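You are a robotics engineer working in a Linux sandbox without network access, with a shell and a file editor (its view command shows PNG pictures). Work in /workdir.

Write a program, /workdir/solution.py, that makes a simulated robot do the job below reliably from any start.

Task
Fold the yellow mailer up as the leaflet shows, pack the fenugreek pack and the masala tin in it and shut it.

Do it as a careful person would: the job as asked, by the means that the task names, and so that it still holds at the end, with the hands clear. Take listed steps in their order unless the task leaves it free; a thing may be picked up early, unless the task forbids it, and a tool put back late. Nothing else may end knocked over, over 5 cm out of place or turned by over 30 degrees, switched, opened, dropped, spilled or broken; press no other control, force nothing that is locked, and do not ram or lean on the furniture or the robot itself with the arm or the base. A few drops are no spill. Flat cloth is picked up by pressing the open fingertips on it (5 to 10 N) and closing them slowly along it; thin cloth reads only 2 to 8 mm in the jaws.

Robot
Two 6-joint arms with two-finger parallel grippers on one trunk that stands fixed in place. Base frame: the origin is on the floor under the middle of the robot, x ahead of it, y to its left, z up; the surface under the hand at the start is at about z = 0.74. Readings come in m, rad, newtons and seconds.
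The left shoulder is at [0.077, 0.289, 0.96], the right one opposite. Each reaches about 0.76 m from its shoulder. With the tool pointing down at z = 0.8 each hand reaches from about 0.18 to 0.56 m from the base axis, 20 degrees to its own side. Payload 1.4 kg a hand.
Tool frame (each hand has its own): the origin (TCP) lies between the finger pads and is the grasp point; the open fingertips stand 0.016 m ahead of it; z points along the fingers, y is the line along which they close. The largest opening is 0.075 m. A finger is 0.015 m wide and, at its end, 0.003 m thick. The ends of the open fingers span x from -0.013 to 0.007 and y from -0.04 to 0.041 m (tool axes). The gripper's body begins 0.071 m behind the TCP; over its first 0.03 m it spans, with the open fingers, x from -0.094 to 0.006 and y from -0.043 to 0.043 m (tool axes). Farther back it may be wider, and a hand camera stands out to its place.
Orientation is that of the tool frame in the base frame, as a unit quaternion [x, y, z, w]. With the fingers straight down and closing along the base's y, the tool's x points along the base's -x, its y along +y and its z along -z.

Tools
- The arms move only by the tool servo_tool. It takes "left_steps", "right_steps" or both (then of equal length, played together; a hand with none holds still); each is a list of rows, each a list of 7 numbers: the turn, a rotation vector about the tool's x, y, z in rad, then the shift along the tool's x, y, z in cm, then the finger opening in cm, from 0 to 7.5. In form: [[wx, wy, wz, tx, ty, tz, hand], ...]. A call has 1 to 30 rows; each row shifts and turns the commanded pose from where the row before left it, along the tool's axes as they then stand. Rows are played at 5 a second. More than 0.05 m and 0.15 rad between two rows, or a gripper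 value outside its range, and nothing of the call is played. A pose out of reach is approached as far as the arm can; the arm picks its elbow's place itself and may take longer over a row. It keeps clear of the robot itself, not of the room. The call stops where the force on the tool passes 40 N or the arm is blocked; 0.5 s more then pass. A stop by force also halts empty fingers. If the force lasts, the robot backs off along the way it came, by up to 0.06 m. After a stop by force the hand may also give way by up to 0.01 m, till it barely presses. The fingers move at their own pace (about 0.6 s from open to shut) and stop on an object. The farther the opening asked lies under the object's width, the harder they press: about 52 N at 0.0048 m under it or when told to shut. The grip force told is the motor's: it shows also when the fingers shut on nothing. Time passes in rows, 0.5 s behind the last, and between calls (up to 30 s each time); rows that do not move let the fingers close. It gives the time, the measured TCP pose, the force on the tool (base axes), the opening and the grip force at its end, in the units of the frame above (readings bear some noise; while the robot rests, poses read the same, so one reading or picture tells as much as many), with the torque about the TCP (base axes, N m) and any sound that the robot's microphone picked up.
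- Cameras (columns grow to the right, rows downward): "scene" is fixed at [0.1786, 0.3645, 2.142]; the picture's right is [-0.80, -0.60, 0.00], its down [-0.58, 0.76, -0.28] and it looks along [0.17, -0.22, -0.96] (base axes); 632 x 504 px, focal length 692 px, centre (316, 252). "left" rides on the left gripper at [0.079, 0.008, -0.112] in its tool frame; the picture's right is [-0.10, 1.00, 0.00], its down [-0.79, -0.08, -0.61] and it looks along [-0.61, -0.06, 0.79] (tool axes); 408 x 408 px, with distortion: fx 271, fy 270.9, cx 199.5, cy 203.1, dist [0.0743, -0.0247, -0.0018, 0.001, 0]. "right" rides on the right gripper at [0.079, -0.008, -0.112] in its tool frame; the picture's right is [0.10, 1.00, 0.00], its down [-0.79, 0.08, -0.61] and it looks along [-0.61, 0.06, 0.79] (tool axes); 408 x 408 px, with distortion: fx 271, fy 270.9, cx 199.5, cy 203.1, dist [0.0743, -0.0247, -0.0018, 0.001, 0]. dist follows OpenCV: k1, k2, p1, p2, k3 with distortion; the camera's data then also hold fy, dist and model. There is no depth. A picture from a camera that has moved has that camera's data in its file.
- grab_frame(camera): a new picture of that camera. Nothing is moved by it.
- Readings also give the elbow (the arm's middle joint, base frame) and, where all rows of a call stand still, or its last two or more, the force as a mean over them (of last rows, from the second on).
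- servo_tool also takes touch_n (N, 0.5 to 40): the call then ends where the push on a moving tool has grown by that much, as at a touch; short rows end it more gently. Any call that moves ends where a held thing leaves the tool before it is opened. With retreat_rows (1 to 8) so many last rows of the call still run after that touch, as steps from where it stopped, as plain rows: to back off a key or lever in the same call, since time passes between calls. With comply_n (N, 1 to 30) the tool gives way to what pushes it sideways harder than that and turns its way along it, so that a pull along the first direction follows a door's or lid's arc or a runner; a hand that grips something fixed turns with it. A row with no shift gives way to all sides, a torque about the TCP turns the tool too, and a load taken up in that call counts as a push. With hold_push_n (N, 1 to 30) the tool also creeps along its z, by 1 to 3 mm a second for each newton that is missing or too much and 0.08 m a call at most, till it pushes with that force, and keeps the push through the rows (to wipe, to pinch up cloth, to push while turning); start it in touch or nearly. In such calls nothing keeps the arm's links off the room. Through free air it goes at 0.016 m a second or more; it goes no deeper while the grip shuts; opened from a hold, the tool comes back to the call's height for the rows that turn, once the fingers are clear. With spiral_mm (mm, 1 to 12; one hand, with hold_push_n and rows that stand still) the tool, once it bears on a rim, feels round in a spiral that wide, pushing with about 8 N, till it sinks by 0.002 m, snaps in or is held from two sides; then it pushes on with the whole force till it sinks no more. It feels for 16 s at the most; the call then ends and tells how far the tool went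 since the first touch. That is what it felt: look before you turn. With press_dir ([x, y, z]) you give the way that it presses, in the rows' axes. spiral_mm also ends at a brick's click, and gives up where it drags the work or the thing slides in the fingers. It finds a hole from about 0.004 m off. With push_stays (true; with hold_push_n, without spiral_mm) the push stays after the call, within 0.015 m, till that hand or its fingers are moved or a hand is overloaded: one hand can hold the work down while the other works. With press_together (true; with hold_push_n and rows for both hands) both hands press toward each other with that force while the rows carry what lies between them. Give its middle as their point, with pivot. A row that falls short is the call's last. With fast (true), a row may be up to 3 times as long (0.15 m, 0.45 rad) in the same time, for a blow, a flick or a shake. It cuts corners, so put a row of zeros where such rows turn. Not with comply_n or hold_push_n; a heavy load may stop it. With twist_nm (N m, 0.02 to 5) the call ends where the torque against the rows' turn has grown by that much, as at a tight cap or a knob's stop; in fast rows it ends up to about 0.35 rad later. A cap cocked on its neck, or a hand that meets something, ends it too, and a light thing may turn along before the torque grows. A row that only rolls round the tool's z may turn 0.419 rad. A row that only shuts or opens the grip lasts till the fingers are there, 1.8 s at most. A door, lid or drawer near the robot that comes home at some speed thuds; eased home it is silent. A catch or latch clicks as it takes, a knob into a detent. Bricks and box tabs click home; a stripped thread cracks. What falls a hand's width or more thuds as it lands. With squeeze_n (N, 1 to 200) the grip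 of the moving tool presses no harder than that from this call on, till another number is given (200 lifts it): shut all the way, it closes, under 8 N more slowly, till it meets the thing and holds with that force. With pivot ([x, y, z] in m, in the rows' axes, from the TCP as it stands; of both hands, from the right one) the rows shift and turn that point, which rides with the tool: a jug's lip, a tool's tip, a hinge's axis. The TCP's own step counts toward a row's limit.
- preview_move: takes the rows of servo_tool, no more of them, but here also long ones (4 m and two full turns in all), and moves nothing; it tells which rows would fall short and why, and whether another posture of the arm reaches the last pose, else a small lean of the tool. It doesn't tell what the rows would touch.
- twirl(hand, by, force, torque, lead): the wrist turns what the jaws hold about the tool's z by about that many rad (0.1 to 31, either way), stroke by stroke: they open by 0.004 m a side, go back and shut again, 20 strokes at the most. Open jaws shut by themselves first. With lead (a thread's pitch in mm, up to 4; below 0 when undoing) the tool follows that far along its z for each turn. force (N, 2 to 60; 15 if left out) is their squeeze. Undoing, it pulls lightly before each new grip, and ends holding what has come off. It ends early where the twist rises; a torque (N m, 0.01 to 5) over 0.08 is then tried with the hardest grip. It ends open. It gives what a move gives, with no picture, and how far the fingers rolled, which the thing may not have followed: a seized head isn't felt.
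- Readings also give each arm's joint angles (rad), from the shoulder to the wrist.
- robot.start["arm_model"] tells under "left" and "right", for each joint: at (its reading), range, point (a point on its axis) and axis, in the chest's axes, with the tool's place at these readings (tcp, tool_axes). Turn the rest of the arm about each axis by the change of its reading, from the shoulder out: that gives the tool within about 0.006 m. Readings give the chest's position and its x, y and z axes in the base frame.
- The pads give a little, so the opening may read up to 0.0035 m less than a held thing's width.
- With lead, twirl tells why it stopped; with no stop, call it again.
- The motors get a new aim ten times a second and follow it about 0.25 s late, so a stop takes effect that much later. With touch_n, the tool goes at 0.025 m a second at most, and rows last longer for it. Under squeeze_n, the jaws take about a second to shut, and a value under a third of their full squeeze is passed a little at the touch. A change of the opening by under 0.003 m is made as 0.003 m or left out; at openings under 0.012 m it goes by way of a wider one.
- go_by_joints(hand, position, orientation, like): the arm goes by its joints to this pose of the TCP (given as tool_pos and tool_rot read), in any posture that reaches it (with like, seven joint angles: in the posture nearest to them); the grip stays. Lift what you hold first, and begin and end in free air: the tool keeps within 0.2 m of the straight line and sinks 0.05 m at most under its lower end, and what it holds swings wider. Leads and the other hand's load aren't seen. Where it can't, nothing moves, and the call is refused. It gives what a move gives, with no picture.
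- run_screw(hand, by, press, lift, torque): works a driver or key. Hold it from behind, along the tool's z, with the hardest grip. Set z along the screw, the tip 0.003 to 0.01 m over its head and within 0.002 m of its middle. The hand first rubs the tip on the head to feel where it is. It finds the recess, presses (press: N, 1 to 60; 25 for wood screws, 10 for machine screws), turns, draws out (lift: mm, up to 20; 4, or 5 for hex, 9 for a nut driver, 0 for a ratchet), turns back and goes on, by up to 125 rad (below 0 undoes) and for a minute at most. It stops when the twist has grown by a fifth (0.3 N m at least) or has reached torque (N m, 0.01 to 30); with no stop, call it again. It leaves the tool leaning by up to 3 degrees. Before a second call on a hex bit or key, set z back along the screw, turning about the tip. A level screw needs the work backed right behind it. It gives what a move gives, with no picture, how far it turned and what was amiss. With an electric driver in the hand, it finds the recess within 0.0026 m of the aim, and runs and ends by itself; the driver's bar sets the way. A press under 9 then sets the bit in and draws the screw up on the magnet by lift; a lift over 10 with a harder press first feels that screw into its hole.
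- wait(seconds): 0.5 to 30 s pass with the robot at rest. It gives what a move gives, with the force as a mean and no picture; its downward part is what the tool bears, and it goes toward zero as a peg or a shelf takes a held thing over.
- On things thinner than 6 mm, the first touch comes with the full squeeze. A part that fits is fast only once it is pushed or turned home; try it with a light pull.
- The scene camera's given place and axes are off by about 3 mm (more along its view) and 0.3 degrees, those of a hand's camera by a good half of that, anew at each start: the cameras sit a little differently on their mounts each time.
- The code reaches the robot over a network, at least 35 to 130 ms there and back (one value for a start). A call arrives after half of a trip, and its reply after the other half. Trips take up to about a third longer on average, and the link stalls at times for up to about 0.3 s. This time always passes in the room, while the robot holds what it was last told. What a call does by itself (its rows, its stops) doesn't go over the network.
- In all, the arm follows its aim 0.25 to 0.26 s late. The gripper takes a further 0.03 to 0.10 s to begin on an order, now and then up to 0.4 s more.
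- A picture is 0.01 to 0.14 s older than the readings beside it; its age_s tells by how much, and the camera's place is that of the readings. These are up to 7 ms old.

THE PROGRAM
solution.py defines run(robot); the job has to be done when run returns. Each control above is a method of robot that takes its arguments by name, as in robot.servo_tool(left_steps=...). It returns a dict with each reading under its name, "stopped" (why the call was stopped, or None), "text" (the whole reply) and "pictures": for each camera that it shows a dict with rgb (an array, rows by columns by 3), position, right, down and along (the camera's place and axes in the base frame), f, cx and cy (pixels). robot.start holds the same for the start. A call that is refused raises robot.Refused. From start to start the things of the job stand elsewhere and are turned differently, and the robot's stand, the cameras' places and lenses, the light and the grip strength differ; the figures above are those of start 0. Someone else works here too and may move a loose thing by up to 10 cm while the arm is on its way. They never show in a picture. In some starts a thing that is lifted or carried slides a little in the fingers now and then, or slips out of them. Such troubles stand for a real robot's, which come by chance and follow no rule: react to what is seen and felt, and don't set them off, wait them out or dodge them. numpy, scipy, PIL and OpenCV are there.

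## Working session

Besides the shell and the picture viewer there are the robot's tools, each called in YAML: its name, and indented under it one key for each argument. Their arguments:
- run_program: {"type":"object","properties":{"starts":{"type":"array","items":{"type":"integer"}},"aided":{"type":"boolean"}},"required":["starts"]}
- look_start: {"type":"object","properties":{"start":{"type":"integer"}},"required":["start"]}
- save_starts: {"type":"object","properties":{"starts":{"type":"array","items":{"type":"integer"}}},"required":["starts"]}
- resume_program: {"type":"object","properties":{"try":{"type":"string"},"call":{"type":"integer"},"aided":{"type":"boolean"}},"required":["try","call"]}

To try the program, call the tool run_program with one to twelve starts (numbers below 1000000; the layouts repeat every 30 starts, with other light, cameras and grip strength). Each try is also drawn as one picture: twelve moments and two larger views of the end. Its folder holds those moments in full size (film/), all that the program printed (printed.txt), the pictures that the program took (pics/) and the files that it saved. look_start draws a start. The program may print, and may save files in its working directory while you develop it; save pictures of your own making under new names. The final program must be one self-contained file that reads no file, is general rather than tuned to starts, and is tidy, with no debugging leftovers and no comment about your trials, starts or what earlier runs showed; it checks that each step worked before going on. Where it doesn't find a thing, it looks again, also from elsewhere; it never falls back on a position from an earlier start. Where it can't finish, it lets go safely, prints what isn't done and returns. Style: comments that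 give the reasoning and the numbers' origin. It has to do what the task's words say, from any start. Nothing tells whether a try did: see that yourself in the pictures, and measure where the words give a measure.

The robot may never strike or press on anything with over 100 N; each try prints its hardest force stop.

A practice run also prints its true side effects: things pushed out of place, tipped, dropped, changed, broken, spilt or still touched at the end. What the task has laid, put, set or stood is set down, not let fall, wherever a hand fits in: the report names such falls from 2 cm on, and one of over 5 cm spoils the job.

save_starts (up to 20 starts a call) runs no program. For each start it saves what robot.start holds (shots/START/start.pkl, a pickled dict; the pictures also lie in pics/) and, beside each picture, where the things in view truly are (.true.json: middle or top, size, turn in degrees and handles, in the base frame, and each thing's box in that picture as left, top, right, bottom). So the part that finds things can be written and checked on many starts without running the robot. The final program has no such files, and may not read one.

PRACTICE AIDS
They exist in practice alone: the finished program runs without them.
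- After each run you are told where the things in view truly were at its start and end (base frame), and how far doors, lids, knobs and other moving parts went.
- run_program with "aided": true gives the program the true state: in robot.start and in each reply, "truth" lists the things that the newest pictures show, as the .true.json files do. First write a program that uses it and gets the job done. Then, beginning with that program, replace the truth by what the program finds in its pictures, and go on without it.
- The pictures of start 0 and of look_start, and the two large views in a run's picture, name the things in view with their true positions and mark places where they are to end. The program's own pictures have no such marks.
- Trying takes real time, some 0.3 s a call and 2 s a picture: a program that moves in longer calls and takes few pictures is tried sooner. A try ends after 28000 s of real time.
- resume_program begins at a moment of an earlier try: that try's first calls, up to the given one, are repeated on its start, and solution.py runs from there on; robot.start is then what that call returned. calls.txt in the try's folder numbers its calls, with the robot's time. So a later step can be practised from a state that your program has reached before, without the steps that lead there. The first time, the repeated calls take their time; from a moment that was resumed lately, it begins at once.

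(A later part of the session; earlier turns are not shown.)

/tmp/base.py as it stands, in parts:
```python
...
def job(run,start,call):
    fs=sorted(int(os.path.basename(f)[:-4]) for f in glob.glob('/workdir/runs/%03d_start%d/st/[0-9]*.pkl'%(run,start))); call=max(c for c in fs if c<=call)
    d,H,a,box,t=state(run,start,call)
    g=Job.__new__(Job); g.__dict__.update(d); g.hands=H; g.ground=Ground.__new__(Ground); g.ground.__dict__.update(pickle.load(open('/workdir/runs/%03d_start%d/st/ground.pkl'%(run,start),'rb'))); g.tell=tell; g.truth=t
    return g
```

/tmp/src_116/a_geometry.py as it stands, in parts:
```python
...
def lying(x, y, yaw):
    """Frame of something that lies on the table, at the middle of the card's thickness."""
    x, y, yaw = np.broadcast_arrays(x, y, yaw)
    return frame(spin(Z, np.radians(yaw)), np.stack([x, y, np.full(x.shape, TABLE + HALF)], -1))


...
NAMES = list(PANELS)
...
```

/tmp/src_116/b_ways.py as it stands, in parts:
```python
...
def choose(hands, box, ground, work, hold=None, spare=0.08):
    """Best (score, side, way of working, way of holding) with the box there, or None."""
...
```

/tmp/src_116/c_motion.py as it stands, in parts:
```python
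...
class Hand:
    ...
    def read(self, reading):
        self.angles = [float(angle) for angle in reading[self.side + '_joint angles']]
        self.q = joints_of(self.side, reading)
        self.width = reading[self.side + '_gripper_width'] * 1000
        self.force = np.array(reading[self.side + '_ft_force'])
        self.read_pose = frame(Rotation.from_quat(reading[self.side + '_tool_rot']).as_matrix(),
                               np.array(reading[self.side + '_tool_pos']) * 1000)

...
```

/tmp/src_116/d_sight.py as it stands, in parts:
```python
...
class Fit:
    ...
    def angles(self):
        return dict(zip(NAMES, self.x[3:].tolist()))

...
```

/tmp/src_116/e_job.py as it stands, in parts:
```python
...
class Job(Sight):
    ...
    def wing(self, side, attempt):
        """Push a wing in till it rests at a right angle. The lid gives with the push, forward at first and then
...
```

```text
truly, at the end (base frame, m): yellow mailer middle [0.418, 0.312, 0.741], turned -136.0 degrees; yellow mailer front wall middle [0.375, 0.357, 0.773], turned to 89.2 degrees (shut 90.0, open 0.0); yellow mailer tuck flap middle [0.377, 0.355, 0.772], turned to 88.6 degrees (shut 90.0, open 0.0); yellow mailer lid middle [0.418, 0.312, 0.802], turned to 91.0 degrees (shut 90.0, open 0.0); yellow mailer right wall top middle [0.346, 0.242, 0.805], turned to 89.6 degrees (shut 90.0, open 0.0); yellow mailer left wall top middle [0.49, 0.382, 0.804], turned to 94.6 degrees (shut 90.0, open 0.0); yellow mailer right lid wing middle [0.352, 0.248, 0.779], turned to 89.8 degrees (shut 90.0, open 0.0); yellow mailer right inner wall middle [0.349, 0.245, 0.774], turned to 89.8 degrees (shut 90.0, open 0.0); yellow mailer left lid wing middle [0.485, 0.376, 0.779], turned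 to 89.0 degrees (shut 90.0, open 0.0); yellow mailer right outer wall middle [0.344, 0.24, 0.773], turned to 89.6 degrees (shut 90.0, open 0.0); yellow mailer left inner wall middle [0.488, 0.379, 0.773], turned to 84.7 degrees (shut 90.0, open 0.0); yellow mailer left outer wall middle [0.493, 0.384, 0.773], turned to 89.6 degrees (shut 90.0, open 0.0); yellow mailer back wall middle [0.461, 0.268, 0.773], turned to 91.2 degrees (shut 90.0, open 0.0); mailer leaflet middle [0.805, 0.069, 0.873], turned -98.0 degrees; blue napkin middle [0.592, 0.618, 0.765], its own corners [[0.55, 0.626, 0.741], [0.588, 0.728, 0.741], [0.542, 0.637, 0.789], [0.657, 0.494, 0.743]], 21% lying open; bamboo board middle [0.533, -0.335, 0.744], turned -50.0 degrees
truly, parts that move: yellow mailer left inner wall turns from 90 (shut) to 0 (open) degrees: 0 at the start, 0 to 108.4 on the way, 84.7 at the end; yellow mailer left wall top turns from 90 (shut) to 0 (open) degrees: 0 at the start, -0.2 to 98 on the way, 94.6 at the end; yellow mailer left back ear turns from 90 (shut) to 0 (open) degrees: 0 at the start, -19.6 to 139.7 on the way, 89.5 at the end; yellow mailer left lid wing turns from 90 (shut) to 0 (open) degrees: 0 at the start, -6.9 to 154.8 on the way, 89 at the end; yellow mailer left outer wall turns from 90 (shut) to 0 (open) degrees: 0 at the start, -2.5 to 90.4 on the way, 89.6 at the end; yellow mailer left front ear turns from 90 (shut) to 0 (open) degrees: -0 at the start, -8 to 149 on the way, 89.5 at the end; yellow mailer back wall turns from 90 (shut) to 0 (open) degrees: -0 at the start, -0 to 144.7 on the way, 91.2 at the end; yellow mailer lid turns from 90 (shut) to 0 (open) degrees: 0 at the start, -1.5 to 91 on the way, 91 at the end
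Step: lift the back wall
Step: lift the front wall
Step: stand the front wall up
Step: lift the lid
Step: stand the back wall up
Step: fold the left front ear in
Step: fold the left back ear in
Step: fold the right front ear in
Step: fold the right back ear in
Step: raise the right wall
Step: raise the left wall
Step: lock the right wall
Step: lock the left wall
Step: pack the fenugreek pack
Step: pack the masala tin
Step: fold the right wing
Step: fold the left wing
Step: fold the left wing, once more
Step: bend the flap
Step: shut the lid
The mailer is folded, packed and shut.

start 199: the program ran to its end; ended at 1667 s after 813 calls; force stops 0; side effects: none; picture: runs/117_start199/film.png
truly, at the start (base frame, m): yellow mailer middle [0.354, 0.083, 0.741], turned -92.0 degrees; fenugreek pack middle [0.507, -0.314, 0.758], turned -88.0 degrees; yellow mailer inside top [0.358, 0.083, 0.743], turned -92.0 degrees; masala tin middle [0.413, -0.318, 0.758], turned -88.0 degrees; yellow mailer front wall middle [0.261, 0.086, 0.741], turned to 0.0 degrees (shut 90.0, open 0.0); yellow mailer back wall middle [0.447, 0.08, 0.741], turned to -0.0 degrees (shut 90.0, open 0.0); yellow mailer right outer wall middle [0.35, -0.052, 0.741], turned to 0.0 degrees (shut 90.0, open 0.0); yellow mailer right front ear middle [0.258, -0.042, 0.741], turned to -0.0 degrees (shut 90.0, open 0.0); yellow mailer left outer wall middle [0.358, 0.218, 0.741], turned to 0.0 degrees (shut 90.0, open 0.0); yellow mailer left front ear middle [0.266, 0.213, 0.741], turned to -0.0 degrees (shut 90.0, open 0.0); yellow mailer right wall top middle [0.349, -0.087, 0.741], turned to 0.0 degrees (shut 90.0, open 0.0); yellow mailer right back ear middle [0.442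, -0.047, 0.741], turned to 0.0 degrees (shut 90.0, open 0.0); yellow mailer left back ear middle [0.45, 0.208, 0.741], turned to 0.0 degrees (shut 90.0, open 0.0); yellow mailer left wall top middle [0.359, 0.253, 0.741], turned to 0.0 degrees (shut 90.0, open 0.0); yellow mailer right inner wall middle [0.348, -0.121, 0.741], turned to 0.0 degrees (shut 90.0, open 0.0); yellow mailer lid middle [0.538, 0.077, 0.741], turned to -0.0 degrees (shut 90.0, open 0.0)
truly, at the end (base frame, m): yellow mailer tuck flap middle [0.403, 0.358, 0.782], turned to 93.1 degrees (shut 90.0, open 0.0); yellow mailer front wall middle [0.401, 0.36, 0.773], turned to 89.4 degrees (shut 90.0, open 0.0); yellow mailer lid middle [0.445, 0.315, 0.807], turned to 86.3 degrees (shut 90.0, open 0.0); yellow mailer right wall top middle [0.372, 0.246, 0.805], turned to 89.0 degrees (shut 90.0, open 0.0); yellow mailer right lid wing middle [0.377, 0.253, 0.784], turned to 88.9 degrees (shut 90.0, open 0.0); yellow mailer left wall top middle [0.516, 0.386, 0.804], turned to 93.8 degrees (shut 90.0, open 0.0); yellow mailer right inner wall middle [0.375, 0.249, 0.774], turned to 90.3 degrees (shut 90.0, open 0.0); yellow mailer right outer wall middle [0.37, 0.244, 0.773], turned to 89.6 degrees (shut 90.0, open 0.0); yellow mailer left inner wall middle [0.514, 0.383, 0.773], turned to 85.6 degrees (shut 90.0, open 0.0); yellow mailer left outer wall middle [0.519, 0.388, 0.773], turned to 89.6 degrees (shut 90.0, open 0.0); yellow mailer back wall middle [0.487, 0.272, 0.773], turned to 90.9 degrees (shut 90.0, open 0.0); mailer leaflet middle [0.785, 0.021, 0.873], turned -88.0 degrees; bamboo board middle [0.46, -0.316, 0.744], turned -88.0 degrees; blue napkin middle [0.592, 0.668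, 0.765], its own corners [[0.55, 0.676, 0.741], [0.588, 0.778, 0.741], [0.542, 0.687, 0.789], [0.657, 0.544, 0.743]], 21% lying open
truly, parts that move: yellow mailer front wall turns from 90 (shut) to 0 (open) degrees: 0 at the start, 0 to 139.3 on the way, 89.4 at the end; yellow mailer back wall turns from 90 (shut) to 0 (open) degrees: -0 at the start, -0 to 146 on the way, 90.9 at the end; yellow mailer right outer wall turns from 90 (shut) to 0 (open) degrees: 0 at the start, -1.4 to 90.4 on the way, 89.6 at the end; yellow mailer right front ear turns from 90 (shut) to 0 (open) degrees: -0 at the start, -6.7 to 144.1 on the way, 89.5 at the end; yellow mailer left outer wall turns from 90 (shut) to 0 (open) degrees: 0 at the start, -2.7 to 90.4 on the way, 89.6 at the end; yellow mailer left front ear turns from 90 (shut) to 0 (open) degrees: -0 at the start, -6.7 to 144.9 on the way, 89.5 at the end; yellow mailer right wall top turns from 90 (shut) to 0 (open) degrees: 0 at the start, 0 to 99.1 on the way, 89 at the end; yellow mailer right back ear turns from 90 (shut) to 0 (open) degrees: 0 at the start, -22.9 to 147.2 on the way, 89.5 at the end
Step: lift the back wall
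Step: lift the front wall
Broken off: the jaws shut on nothing
Step: lift the front wall, once more
Step: lift the front wall, once more
Step: stand the front wall up
Step: lift the lid
Step: stand the back wall up
Step: fold the left front ear in
Step: fold the left back ear in
Step: fold the right front ear in
Step: fold the right back ear in
Step: fold the right back ear in, once more
Step: raise the right wall
Step: raise the left wall
Step: lock the right wall
Step: lock the left wall
Step: pack the fenugreek pack
Broken off: the fenugreek pack is not in the jaws
Step: pack the fenugreek pack, once more
Step: pack the masala tin
Step: fold the right wing
Step: fold the left wing
Step: fold the left wing, once more
Step: bend the flap
Step: shut the lid
The mailer is folded, packed and shut.

start 200: the program ran to its end; ended at 1602 s after 818 calls; force stops 1, the hardest at 40 N; side effects: none; picture: runs/117_start200/film.png
truly, at the start (base frame, m): yellow mailer middle [0.377, 0.149, 0.741], turned -121.0 degrees; fenugreek pack middle [0.472, -0.278, 0.758], turned 9.0 degrees; yellow mailer inside top [0.381, 0.147, 0.743], turned -121.0 degrees; masala tin middle [0.486, -0.371, 0.758], turned 9.0 degrees; yellow mailer right outer wall middle [0.307, 0.034, 0.741], turned to 0.0 degrees (shut 90.0, open 0.0); yellow mailer right wall top middle [0.289, 0.004, 0.741], turned to 0.0 degrees (shut 90.0, open 0.0); yellow mailer right front ear middle [0.233, 0.088, 0.741], turned to -0.0 degrees (shut 90.0, open 0.0); yellow mailer right back ear middle [0.389, -0.008, 0.741], turned to 0.0 degrees (shut 90.0, open 0.0); yellow mailer right inner wall middle [0.271, -0.025, 0.741], turned to 0.0 degrees (shut 90.0, open 0.0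); yellow mailer front wall middle [0.298, 0.197, 0.741], turned to 0.0 degrees (shut 90.0, open 0.0); yellow mailer back wall middle [0.457, 0.1, 0.741], turned to -0.0 degrees (shut 90.0, open 0.0); yellow mailer right lid wing middle [0.476, -0.046, 0.741], turned to 0.0 degrees (shut 90.0, open 0.0); yellow mailer lid middle [0.535, 0.053, 0.741], turned to -0.0 degrees (shut 90.0, open 0.0); yellow mailer left outer wall middle [0.448, 0.264, 0.741], turned to 0.0 degrees (shut 90.0, open 0.0); yellow mailer left front ear middle [0.365, 0.305, 0.741], turned to -0.0 degrees (shut 90.0, open 0.0); yellow mailer left back ear middle [0.522, 0.21, 0.741], turned to 0.0 degrees (shut 90.0, open 0.0)
truly, at the end (base frame, m): yellow mailer middle [0.445, 0.082, 0.741], turned -124.0 degrees; yellow mailer right wall top middle [0.389, -0.001, 0.805], turned to 88.2 degrees (shut 90.0, open 0.0); yellow mailer front wall middle [0.393, 0.117, 0.773], turned to 89.2 degrees (shut 90.0, open 0.0); yellow mailer tuck flap middle [0.396, 0.115, 0.772], turned to 88.6 degrees (shut 90.0, open 0.0); yellow mailer left wall top middle [0.501, 0.166, 0.805], turned to 84.4 degrees (shut 90.0, open 0.0); yellow mailer left lid wing middle [0.496, 0.157, 0.779], turned to 93.6 degrees (shut 90.0, open 0.0); yellow mailer left inner wall middle [0.499, 0.162, 0.774], turned to 94.9 degrees (shut 90.0, open 0.0); yellow mailer left outer wall middle [0.503, 0.168, 0.773], turned to 89.6 degrees (shut 90.0, open 0.0); yellow mailer right lid wing middle [0.393, 0.006, 0.779], turned to 89.1 degrees (shut 90.0, open 0.0); yellow mailer right outer wall middle [0.387, -0.003, 0.773], turned to 89.6 degrees (shut 90.0, open 0.0); yellow mailer lid middle [0.445, 0.082, 0.802],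 turned to 91.0 degrees (shut 90.0, open 0.0); yellow mailer right inner wall middle [0.391, 0.002, 0.774], turned to 91.1 degrees (shut 90.0, open 0.0); yellow mailer back wall middle [0.495, 0.048, 0.773], turned to 91.2 degrees (shut 90.0, open 0.0); bamboo board middle [0.479, -0.324, 0.744], turned 9.0 degrees
truly, parts that move: yellow mailer right outer wall turns from 90 (shut) to 0 (open) degrees: 0 at the start, 0 to 90.5 on the way, 89.6 at the end; yellow mailer right wall top turns from 90 (shut) to 0 (open) degrees: 0 at the start, 0 to 98.2 on the way, 88.2 at the end; yellow mailer right front ear turns from 90 (shut) to 0 (open) degrees: -0 at the start, -5.6 to 143.2 on the way, 89.5 at the end; yellow mailer right back ear turns from 90 (shut) to 0 (open) degrees: 0 at the start, -20.6 to 143.5 on the way, 89.5 at the end; yellow mailer right inner wall turns from 90 (shut) to 0 (open) degrees: 0 at the start, 0 to 110.2 on the way, 91.1 at the end; yellow mailer front wall turns from 90 (shut) to 0 (open) degrees: 0 at the start, 0 to 138.5 on the way, 89.2 at the end; yellow mailer back wall turns from 90 (shut) to 0 (open) degrees: -0 at the start, -0 to 145.1 on the way, 91.2 at the end; yellow mailer right lid wing turns from 90 (shut) to 0 (open) degrees: 0 at the start, 0 to 160.9 on the way, 89.1 at the end
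Step: lift the back wall
Broken off: the left arm does not reach there
Trouble in raising the front and back walls: the left arm was stopped: stopped in row 20 (left hand): the arm was blocked; the commanded pose is now the measured one
Step: lift the back wall
Broken off: the left arm was stopped: stopped in row 21 (left hand): the force on the tool passed its limit at 40 N (the readings are from after the stop); the commanded pose is now the measured one
Step: lift the front wall
Step: lift the front wall, once more
Step: lift the front wall, once more
Step: lift the lid
Step: stand the back wall up
Step: stand the back wall up, once more
Step: fold the left front ear in
Step: fold the left back ear in
Step: fold the right front ear in
Step: fold the right back ear in
Step: raise the right wall
Step: raise the left wall
Step: lock the right wall
Step: lock the left wall
Step: pack the fenugreek pack
Step: pack the masala tin
Step: fold the right wing
Step: fold the left wing
Step: bend the flap
Step: shut the lid
The mailer is folded, packed and shut.
```

```bash
cd /workdir; cmp solution.py /tmp/clean_116.py && echo same; python3 /tmp/chk.py 117; sed -n '/def wing/,$p' src/e_job.py; sed -n '/def shove/,/def ear/p' src/e_job.py; cat src/z_run.py
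```

```text
same
    def wing(self, side, attempt):
        """Push a wing in till it rests at a right angle. The lid gives with the push, forward at first and then
        backward. A finger that neither leans well to the front nor has its straight back to the wing tends to ride up
        on it, so such ways come last."""
        s, name, lid = SIGN[side], side + ' wing', self.angle('lid')
        start, to = self.angle(name), min(157 + 3 * attempt, 163)
        leans = LEANS + [(s * a, b) for a in (38, 55) for b in (-32, -25)]
        changes = [{name: start + (to - start) * part, 'lid': lid + give} for part, give in ((.25, 8), (.5, 3), (.75, -4), (1, -9))]
        self.push(changes, [(name, (s * 136, 188), (s * 134, 186))], grip_ways, (), 60, [(-30 * s, -25), (-50 * s, -20), (-45 * s, -45)], leans,
                  barred=lambda poses, _: (poses[:, 2, 1, ::2].max(-1) < 0.3) & (attempt < 2))

    def bend_flap(self):
        """The flap's crease is hardly weaker than the lid's, so it is pinched and bent with the lid drawn back a
        little."""
        path = [{**self.angles, **change} for change in ({}, {'flap': 50, 'lid': -12}, {'flap': 100, 'lid': -10})]
        self.fold('flap', path, path[0], grip_ways, 0.55)

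    def close(self):
        """The wings have to rest at 80 degrees or more to pass inside the side walls. The lid is shut when it lies
        within 3 degrees of level."""
        angle = self.angle

        def is_open():
            return angle(BACK, 'lid') < 177

        def wing_out(side):
            return angle('lid') < 35 and angle(side + ' wing') < 80

        def flap_out():
            return angle('lid') < 35 and (angle('flap') < 35 or angle('lid') > 9)

        def fold_in(side):
            return f'fold the {side} wing', lambda: wing_out(side), lambda attempt: self.wing(side, attempt), 5

        for _ in range(5):
            self.work_off(fold_in(RIGHT), fold_in(LEFT))
            with suppress(Trouble):
                self.work_off(('bend the flap', flap_out, lambda _: self.bend_flap(), 2))
            with suppress(Trouble):
                return self.work_off(('shut the lid', is_open,
                                      lambda _: self.press_lid() if angle('lid') > 66 else self.shut(), 1))
        raise Trouble('could not shut the lid')

    def press_lid(self):
        """A lid that stands ajar with its flap inside is held down till its crease has settled."""
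        spots = [('lid', (u, 228)) for u in (-40, 0, 40)]
        self.push([{'lid': 184 - self.angle(BACK), 'flap': 90}], spots, None, NAMES, 10, most=12, linger=45)

    def shut(self):
        """Jaws astride the ridge squeeze the flap past the right angle and keep it so, till its end is inside the
        front wall.  Springing back against that wall, it holds the lid shut."""
        lid, flap, level = self.angle('lid'), self.angle('flap'), 180 - self.angle(BACK)
        # See Astride. With the lid at 70 degrees the flap's end is below the front wall's top, and the jaws can let it
        # out.
        keys = [(lid, flap, -44 * cos(flap) - 8, 12, 44, 8), (lid, max(flap, 90), 0, 8, 44, 0), (lid, max(flap, 108), 16, 2, 45, 0),
                (lid, 128, 30, 0, 46, 0), (max(lid, 45), 128, 30, 0, 46, 0), (70, 126, 30, 0, 44, 0), (76, 104, 30, 0, 20, 0),
                (83, 95, 26, 0, 6, 12), (level, 90, 24, 0, -3, 18)]
        work = astride_ways(keys, self.angles)
        hand, i, _ = self.plan(work)
        way = work.details[i]
        self.travel(hand, self.box @ work.poses[i, 0], way.at(0)[1])
        self.look(hand)
        self.loose |= {'lid', 'flap', 'left wing', 'right wing'}
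        self.move(hand, [way.at(0)[:2]], step=15)
        self.settle(hand)
        self.insist(hand, way, 0, 3, 12, squeeze_n=30)
        for key in np.arange(3, 8, 0.5):
            with suppress(Slip):
                self.move(hand, [(*way.at(key + more)[:2], -min(key + more - 3, 1) * 2 * Z) for more in (0.125, 0.25, 0.375, 0.5)], step=10, hold=0, squeeze_n=30)
        end = way.at(8)[0]
        for press in (8, 14, 20):
            self.move(hand, [(end, None, -press * Z)], hold=4)
        self.wait(5)
        self.move(hand, [end, shift(15 * Z) @ end], step=4)
        self.move(hand, [shift(110 * Z) @ end], step=15)
        self.expect({'lid': level, 'flap': 89})
        self.review()
    def shove(self, hand, work, i, spring, most, linger=0):
        """Push the card along its path, adding up to the most force as it is lacking, and follow it back as far as it
        springs."""
        push = work.details[i]
        self.travel(hand, self.box @ work.poses[i, 0], 0)
        self.look(hand)
        self.move(hand, [work.poses[i, 0]], hold=1)
        self.settle(hand, 2.5)
        self.move(hand, [work.poses[i, 1], work.poses[i, 2]], step=15, hold=0)
        self.loose |= {moving(push.path), push.spot[0]}
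        self.insist(hand, push, 0, push.keys + 1.5, most)
        self.wait(linger)
        back = [push.at(step)[0] for step in np.linspace(push.keys, 0, int(push.keys * 5) + 2) if (push.keys - step) * 40 < spring + 15]
        self.move(hand, back + [back[-1] @ shift(-45 * Z)], hold=0)

    def push(self, changes, spots, holds, touching=(), spring=65, sways=((0, 0),), leans=LEANS, most=6, linger=0, enough=9, barred=None):
        """Plan and make a push through these changes of the creases, while the other hand holds the box in one of the
        holds' ways. barred tells, for the ways' poses and a place of the box, which will not do."""
        path = [{**self.angles, **({'floor': 0} if holds else {}), **change} for change in [{}] + changes]
        work = push_ways(path, spots, touching, sways, leans)
        hold = holds and holds([self.angles] + path if self.angle('floor') else path)
        work.barred = barred and (lambda _, box: barred(work.poses, box))
        hand, i, j = self.plan(work, hold, enough=enough)
        holder = self.hands[other(hand.side)]
        if hold:
            self.brace(holder, hold, j)
        self.shove(hand, work, i, spring, most, linger)
        name, to = next(iter(changes[-1].items()))
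        self.expect({name: to if name == 'floor' else max(sprung(to), self.angles[name])})
        if hold:
            self.unbrace(holder)
        self.review()

    def ear(self, side, wall, to):


def run(robot):
    job = Job(robot)
    stages = [('finding the mailer', job.get_bearings), ('raising the front and back walls', job.raise_walls),
              ('folding the ears in', job.fold_ears), ('locking the side walls', job.lock_sides),
              ('packing the pack and the tin', job.fill), ('shutting the lid', job.close)]
    # Each stage starts from what the pictures show, so one that has given up can be begun again.
    for _ in range(3):
        try:
            while stages:
                stages[0][1]()
                del stages[0]
            print('The mailer is folded, packed and shut.')
            return
        except Trouble as trouble:
            print(f'Trouble in {stages[0][0]}: {trouble}')
            with suppress(Trouble):
                job.back_off()
    print('Not done:', '; '.join(what for what, _ in stages))
```

View /workdir/v/a.png

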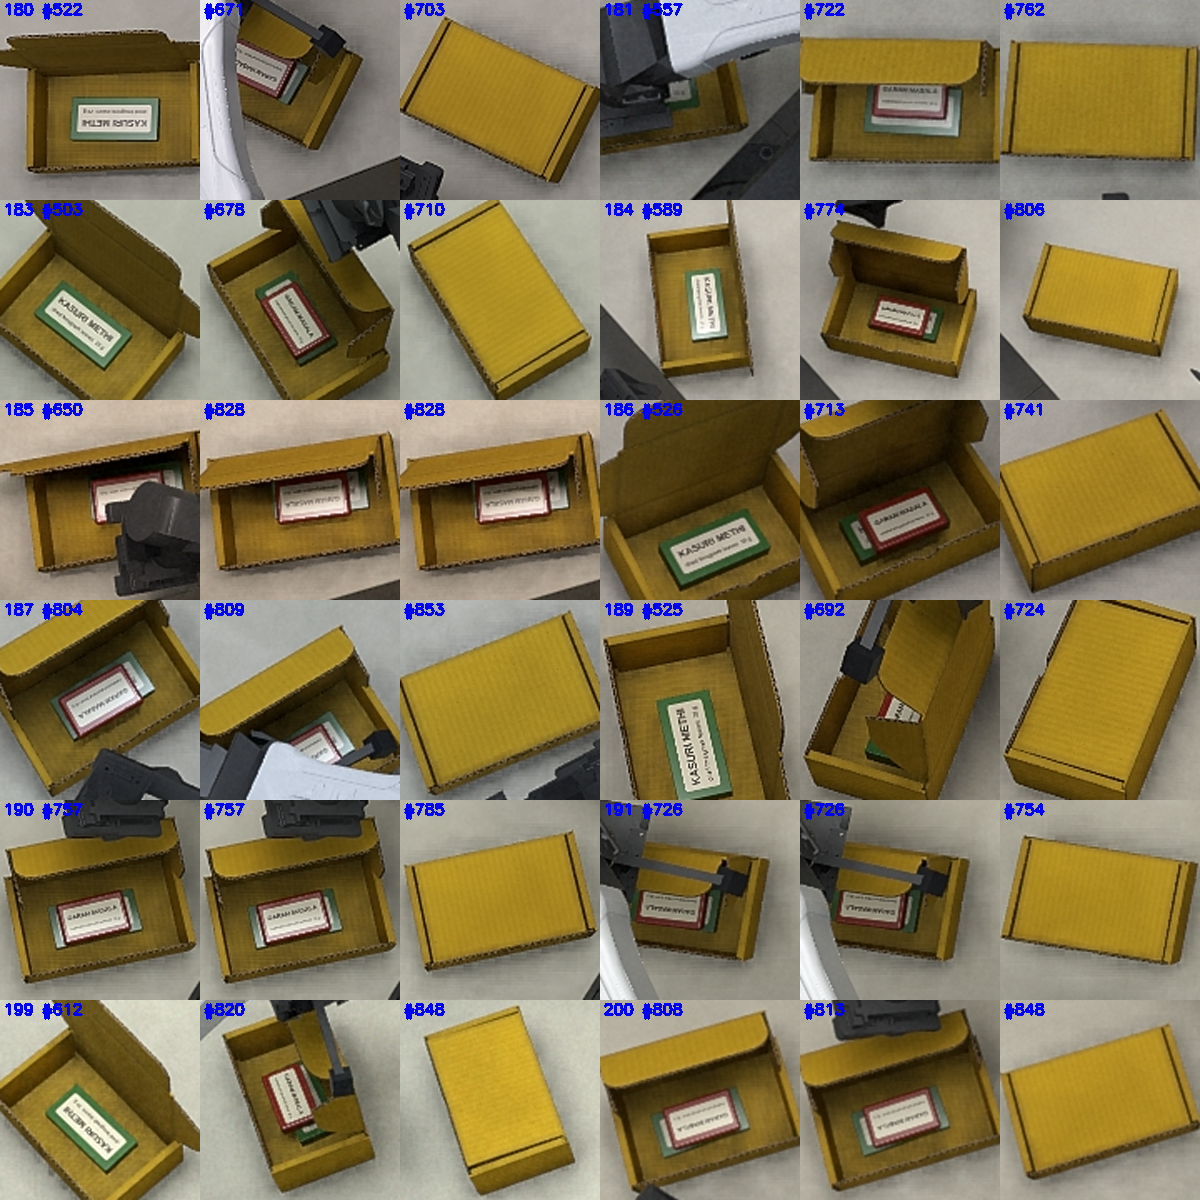

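```bash
cd /workdir; cat > /tmp/w6.py <<'E'
exec(open('/tmp/base.py').read())
import sys
g=job(113,122,9999); g.used=[]; g.holds={}
class Done(Exception): pass
def fake(work,hold=None,drags=2,enough=9):
    n=len(work.poses); best=choose(g.hands,g.box,g.ground,work,hold); raise Done('ways %d holds %d best %s'%(n,len(hold.poses) if hold else 0,best and round(best[0],2)))
g.plan=fake
for lid,w in eval(sys.argv[1]):
    g.box=lying(353,201,-97); g.angles={n:90. for n in NAMES}; g.angles.update({'floor':0,'lid':lid,'flap':1,'right wing':93,'left wing':w}); t=time.time()
    try: g.wing('left',2)
    except (Done,Trouble) as e: print(lid,w,repr(e),round(time.time()-t,1),flush=True)
E
export OMP_NUM_THREADS=1 OPENBLAS_NUM_THREADS=1
(timeout 50 python3 /tmp/w6.py "[(16,36),(8,36),(0,36),(20,36)]" &  timeout 50 python3 /tmp/w6.py "[(12,36),(4,36),(16,0),(16,70)]"; wait); sed -n '/^def grip_ways/,/^def behind/p;/^def push_ways/,/^class Roll/p' src/b_ways.py; sed -n '/    def fold(/,/def shove/p' src/e_job.py
python3 - <<'E'
import glob,cv2,numpy as np
def num(f): return int(f.split('/')[-1].split('_')[0])
def pics(s): return sorted(glob.glob('runs/117_start%d/pics/*.png'%s),key=num)
def t(f):
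    im=cv2.resize(cv2.imread(f),(300,280)); cv2.putText(im,f.split('start')[1].replace('/pics/',' '),(3,14),0,.5,(255,0,0),2); return im
cv2.imwrite('v/a.png',np.vstack([np.hstack([t(f) for f in pics(199)[-5:]]),np.hstack([t(f) for f in pics(199)[-10:-5]])]))
E
```

```text
16 36 Done('ways 544 holds 35 best None') 1.4
12 36 Done('ways 627 holds 65 best -0.03') 1.5
8 36 Done('ways 709 holds 92 best 0.79') 1.5
4 36 Done('ways 782 holds 92 best 1.31') 1.5
0 36 Done('ways 870 holds 92 best 1.08') 1.5
16 0 Done('ways 491 holds 42 best None') 1.4
20 36 Done('ways 474 holds 37 best None') 1.3
16 70 Done('ways 516 holds 38 best None') 1.4
def grip_ways(path, upright_at=87):
    """One hand holds the box by its front wall, which it keeps upright."""
    first, *rest = [{**state, 'front wall': upright_at} for state in path]
    return pinch_ways('front wall', [path[0], *rest], first, leave=30)


FINGER_EDGES = np.array([(x, y, z) for z in np.arange(16, -40, -2.)
                         for x in (np.interp(z, FINGER[:, 0], FINGER[:, 1]), FINGER_BACK)
                         for y in (0, np.interp(z, FINGER[:, 0], FINGER[:, 2]))])
SHUT_EDGES = np.vstack([FINGER_EDGES, FINGER_EDGES * (1, -1, 1)])


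def behind(name, panel, spot, hand, edges=SHUT_EDGES, face=1):
def push_ways(path, spots, touching=(), sways=((0, 0),), leans=LEANS):
    """Every heading, lean, spot and sway of a push, with a cost that is low for an upright hand and a long lever."""
    states = [between(path, part) for part in np.linspace(0, 1, 7)]
    all_hands = np.array([upright(heading, *lean) for heading in range(0, 360, 30) for lean in leans])
    options, face, (hinge, out, _) = [], facing(path), crease(moving(path))
    for spot in spots:
        name, (root, outward, _) = spot[0], crease(spot[0])
        panels = np.array([folded(state)[INDEX[name]] for state in states])
        normals = face * panels[:, :3, 2]
        for sway, hands in product(sways, np.array_split(all_hands, 4)):
            push = Push(path, spot, hands, sway)
            poses = np.stack([push.at(step)[0] for step in np.linspace(0, push.keys, 7)], 1)
            # Fingers that have to move along their own length towards the wrist would only slide off the edge.
            slip = -(poses[..., :3, 2] * normals).sum(-1).min(1)
            # Where the shaft bears on the panel's edge instead of the tip on its face, the push has other levers.
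            aloof = -(face * moved(inverse(panels) @ poses, TIP)[:, :3, 2]).min(1)
            local = moved(inverse(panels) @ poses, SHUT_EDGES)
            bearing = (outside(name, local) < 0) & (face * local[..., 2] > -HALF - 2)
            # Close to the crease it would take more force than the soft arm gives; but a wing or flap that is only to
            # pass the push on to the lid stays straight that way.
            lever = np.where(bearing, abs((local - hinge) @ out), 999)[:, 3:].min((1, 2))
            lever /= abs((flat(spot[-1]) - hinge) @ out)
            bend = np.where(bearing, (local - root) @ outward, 0).max((1, 2)) + 2 * abs(path[0][name])
            bend *= PANELS[name][0] == 'lid' and name != moving(path)
            cost = (1 + poses[..., 2, 2].mean(1)) / 2 + np.maximum(slip - 0.3, 0) + np.maximum(aloof - 8, 0) / 12 \
                + 2 * np.maximum(0.75 - lever, 0) + np.maximum(bend - 25, 0) / 40 + np.hypot(*sway) / 300 \
                + 0.35 * (name.endswith('wing') and name != moving(path))
            # The fingers come in along their length, so far behind the card.
            for gap, more in ((16, 0), (9, 0.3)):
                clear = shift(-gap * normals[0]) @ poses[:, :1]
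                way = np.concatenate([clear @ shift(-45 * Z), clear, poses], 1)
                good = (slip < 0.9) & (moved(way, TIP)[..., 2].min(1) > 2)
                options += [(way[i], cost[i] + more, Push(path, spot, hands[i], sway)) for i in np.flatnonzero(good)]
    names = {spot[0] for spot in spots}
    pushed = [(state, 0, (*names, *touching)) for state in states]
    return Ways(options, [(path[0], 0, ()), (path[0], 0, names)] + pushed)


class Roll:
    def fold(self, name, path, entry, holds, back, press=0):
        """Pinch a panel and carry it through these states, then part of the way back."""
        work = pinch_ways(name, path, entry)
        hold = holds and holds(path)
        hand, i, j = self.plan(work, hold)
        helper = self.hands[other(hand.side)]
        if hold:
            self.brace(helper, hold, j)
        self.travel(hand, self.box @ work.poses[i, 0], 44)
        self.look(hand)
        self.loose.add(name)
        self.pinch(hand, *work.poses[i, 1:3], -press * Z)
        parts = np.linspace(0, 1, 13)
        arc = [folded(between([entry] + path[1:], part))[INDEX[name]] @ work.details[i] for part in parts]
        self.move(hand, [(pose, 0, -press * Z) for pose in arc[1:]], step=14)
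        self.wait(4)
        arc = [pose for pose, part in zip(arc, parts) if part >= back][::-1]
        self.move(hand, [(pose, 0, -press / 2 * Z) for pose in arc])
        self.let_go(hand, arc[-1], 10 * (name == FRONT))
        self.expect({name: sprung(path[-1][name])})
        self.angles['floor'] *= self.angle(BACK) < 28
        if hold:
            self.unbrace(helper)
        self.review()

    def shove(self, hand, work, i, spring, most, linger=0):
```

View /workdir/v/a.png

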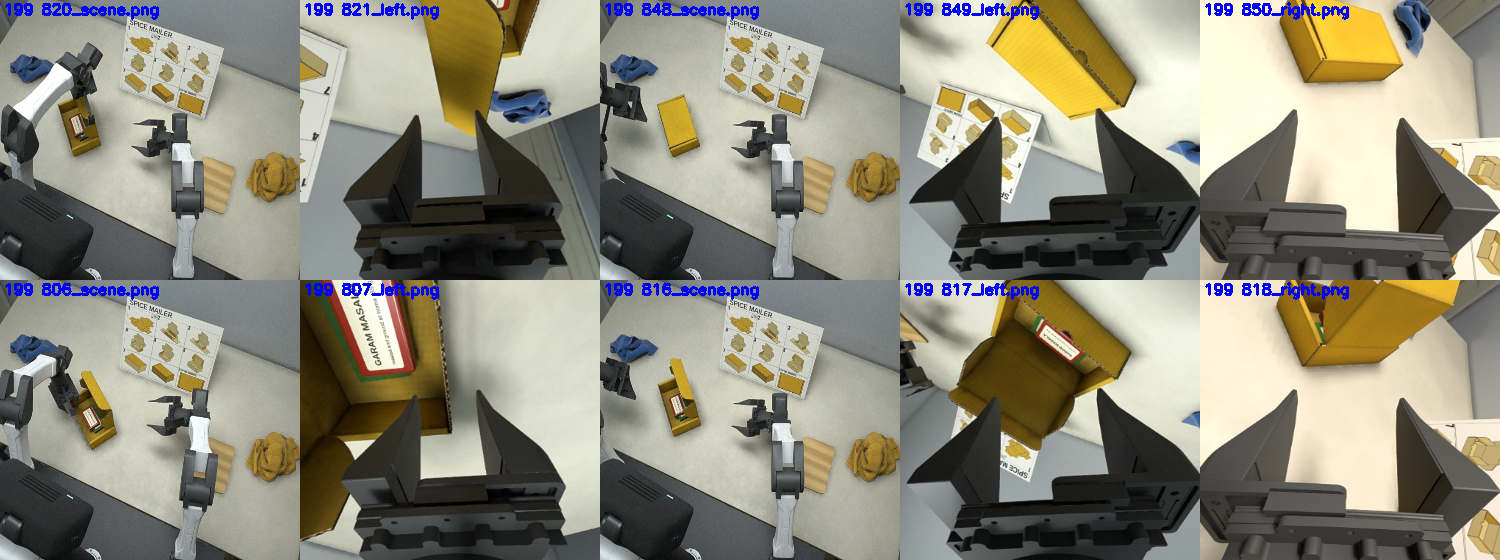

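```bash
cd /workdir; wc -l src/*; grep -n "def " src/e_job.py
```

```text
   334 src/a_geometry.py
   440 src/b_ways.py
   314 src/c_motion.py
   442 src/d_sight.py
   163 src/d_watch.py
   767 src/e_job.py
    20 src/z_run.py
  2480 total
20:def aimed(eyes, target, roll):
28:def sprung(angle):
37:    def __init__(self, robot):
42:    def perch(self, hand, boxes, far=400, watch=None, shun=None):
73:    def review(self):
83:    def stand_clear(self, far, *toward):
88:    def get_bearings(self):
109:    def plan(self, work, hold=None, drags=2, enough=9):
138:    def make_way(self, hand, poses, gap=50):
144:    def better_place(self, work, hold, least):
176:    def carrier(self, ways, here, goal):
186:    def drag(self, goal, hand, ways, i):
203:    def pinch(self, hand, near, held, force=NO_FORCE):
211:    def let_go(self, hand, pose, aside=0):
218:    def brace(self, hand, ways, i, press=None):
235:    def unbrace(self, hand):
245:    def engage(self, hand, down, press):
253:    def bite(self):
295:    def unhook(self, hand, bite):
301:    def fold(self, name, path, entry, holds, back, press=0):
326:    def shove(self, hand, work, i, spring, most, linger=0):
341:    def push(self, changes, spots, holds, touching=(), spring=65, sways=((0, 0),), leans=LEANS, most=6, linger=0, enough=9, barred=None):
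359:    def ear(self, side, wall, to):
371:    def beside(self, hand, ways):
378:    def raise_side(self, side):
405:    def roll(self, side):
460:    def picks(self, hand, item, size):
468:        def free(box):
476:    def find(self, name, foot):
486:    def close_in(self, hand, name, item, foot, grip, later):
505:    def set_down(self, hand, pose, width):
514:    def pack(self, name, rest, attempt):
551:    def work_off(self, *steps):
572:    def attempt(self, what, act, count):
575:    def back_off(self):
586:    def tip(self, to, nearest=0):
596:    def front_fold(self, to, tilt, skew):
606:    def best_fold(self):
616:    def lift_front(self, attempt):
625:    def raise_front(self, to, skew=36):
629:    def lift_lid(self, to, holds):
634:    def crease_back(self):
642:    def raise_walls(self):
658:    def fold_ears(self):
660:        def fold_in(side, wall, least):
670:    def lock_sides(self):
673:        def lift(side):
677:        def lock(side):
685:    def fill(self):
691:    def wing(self, side, attempt):
702:    def bend_flap(self):
708:    def close(self):
713:        def is_open():
716:        def wing_out(side):
719:        def flap_out():
722:        def fold_in(side):
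734:    def press_lid(self):
739:    def shut(self):
```

```bash
cd /workdir; awk '/def wing\(/,0' src/e_job.py | head -330; cat dev/ed.py; cat /tmp/w6.py
```

```text
    def wing(self, side, attempt):
        """Push a wing in till it rests at a right angle. The lid gives with the push, forward at first and then
        backward. A finger that neither leans well to the front nor has its straight back to the wing tends to ride up
        on it, so such ways come last."""
        s, name, lid = SIGN[side], side + ' wing', self.angle('lid')
        start, to = self.angle(name), min(157 + 3 * attempt, 163)
        leans = LEANS + [(s * a, b) for a in (38, 55) for b in (-32, -25)]
        changes = [{name: start + (to - start) * part, 'lid': lid + give} for part, give in ((.25, 8), (.5, 3), (.75, -4), (1, -9))]
        self.push(changes, [(name, (s * 136, 188), (s * 134, 186))], grip_ways, (), 60, [(-30 * s, -25), (-50 * s, -20), (-45 * s, -45)], leans,
                  barred=lambda poses, _: (poses[:, 2, 1, ::2].max(-1) < 0.3) & (attempt < 2))

    def bend_flap(self):
        """The flap's crease is hardly weaker than the lid's, so it is pinched and bent with the lid drawn back a
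        little."""
        path = [{**self.angles, **change} for change in ({}, {'flap': 50, 'lid': -12}, {'flap': 100, 'lid': -10})]
        self.fold('flap', path, path[0], grip_ways, 0.55)

    def close(self):
        """The wings have to rest at 80 degrees or more to pass inside the side walls. The lid is shut when it lies
        within 3 degrees of level."""
        angle = self.angle

        def is_open():
            return angle(BACK, 'lid') < 177

        def wing_out(side):
            return angle('lid') < 35 and angle(side + ' wing') < 80

        def flap_out():
            return angle('lid') < 35 and (angle('flap') < 35 or angle('lid') > 9)

        def fold_in(side):
            return f'fold the {side} wing', lambda: wing_out(side), lambda attempt: self.wing(side, attempt), 5

        for _ in range(5):
            self.work_off(fold_in(RIGHT), fold_in(LEFT))
            with suppress(Trouble):
                self.work_off(('bend the flap', flap_out, lambda _: self.bend_flap(), 2))
            with suppress(Trouble):
                return self.work_off(('shut the lid', is_open,
                                      lambda _: self.press_lid() if angle('lid') > 66 else self.shut(), 1))
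        raise Trouble('could not shut the lid')

    def press_lid(self):
        """A lid that stands ajar with its flap inside is held down till its crease has settled."""
        spots = [('lid', (u, 228)) for u in (-40, 0, 40)]
        self.push([{'lid': 184 - self.angle(BACK), 'flap': 90}], spots, None, NAMES, 10, most=12, linger=45)

    def shut(self):
        """Jaws astride the ridge squeeze the flap past the right angle and keep it so, till its end is inside the
        front wall.  Springing back against that wall, it holds the lid shut."""
        lid, flap, level = self.angle('lid'), self.angle('flap'), 180 - self.angle(BACK)
        # See Astride. With the lid at 70 degrees the flap's end is below the front wall's top, and the jaws can let it
        # out.
        keys = [(lid, flap, -44 * cos(flap) - 8, 12, 44, 8), (lid, max(flap, 90), 0, 8, 44, 0), (lid, max(flap, 108), 16, 2, 45, 0),
                (lid, 128, 30, 0, 46, 0), (max(lid, 45), 128, 30, 0, 46, 0), (70, 126, 30, 0, 44, 0), (76, 104, 30, 0, 20, 0),
                (83, 95, 26, 0, 6, 12), (level, 90, 24, 0, -3, 18)]
        work = astride_ways(keys, self.angles)
        hand, i, _ = self.plan(work)
        way = work.details[i]
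        self.travel(hand, self.box @ work.poses[i, 0], way.at(0)[1])
        self.look(hand)
        self.loose |= {'lid', 'flap', 'left wing', 'right wing'}
        self.move(hand, [way.at(0)[:2]], step=15)
        self.settle(hand)
        self.insist(hand, way, 0, 3, 12, squeeze_n=30)
        for key in np.arange(3, 8, 0.5):
            with suppress(Slip):
                self.move(hand, [(*way.at(key + more)[:2], -min(key + more - 3, 1) * 2 * Z) for more in (0.125, 0.25, 0.375, 0.5)], step=10, hold=0, squeeze_n=30)
        end = way.at(8)[0]
        for press in (8, 14, 20):
            self.move(hand, [(end, None, -press * Z)], hold=4)
        self.wait(5)
        self.move(hand, [end, shift(15 * Z) @ end], step=4)
        self.move(hand, [shift(110 * Z) @ end], step=15)
        self.expect({'lid': level, 'flap': 89})
        self.review()
def sub(f,a,b,n=1):
    s=open(f).read(); assert s.count(a)>=1,(f,a); open(f,'w').write(s.replace(a,b) if n==0 else s.replace(a,b,n))
def between(f,a,b,new):
    s=open(f).read(); i=s.index(a); j=s.index(b,i) if b else len(s); open(f,'w').write(s[:i]+new+s[j:])
A,B,C,D,E,F,XX='src/a_geometry.py','src/b_ways.py','src/c_motion.py','src/d_sight.py','src/e_job.py','dev/d_aid.py','dev/x.py'
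W='src/d_watch.py'
exec(open('/tmp/base.py').read())
import sys
g=job(113,122,9999); g.used=[]; g.holds={}
class Done(Exception): pass
def fake(work,hold=None,drags=2,enough=9):
    n=len(work.poses); best=choose(g.hands,g.box,g.ground,work,hold); raise Done('ways %d holds %d best %s'%(n,len(hold.poses) if hold else 0,best and round(best[0],2)))
g.plan=fake
for lid,w in eval(sys.argv[1]):
    g.box=lying(353,201,-97); g.angles={n:90. for n in NAMES}; g.angles.update({'floor':0,'lid':lid,'flap':1,'right wing':93,'left wing':w}); t=time.time()
    try: g.wing('left',2)
    except (Done,Trouble) as e: print(lid,w,repr(e),round(time.time()-t,1),flush=True)
```

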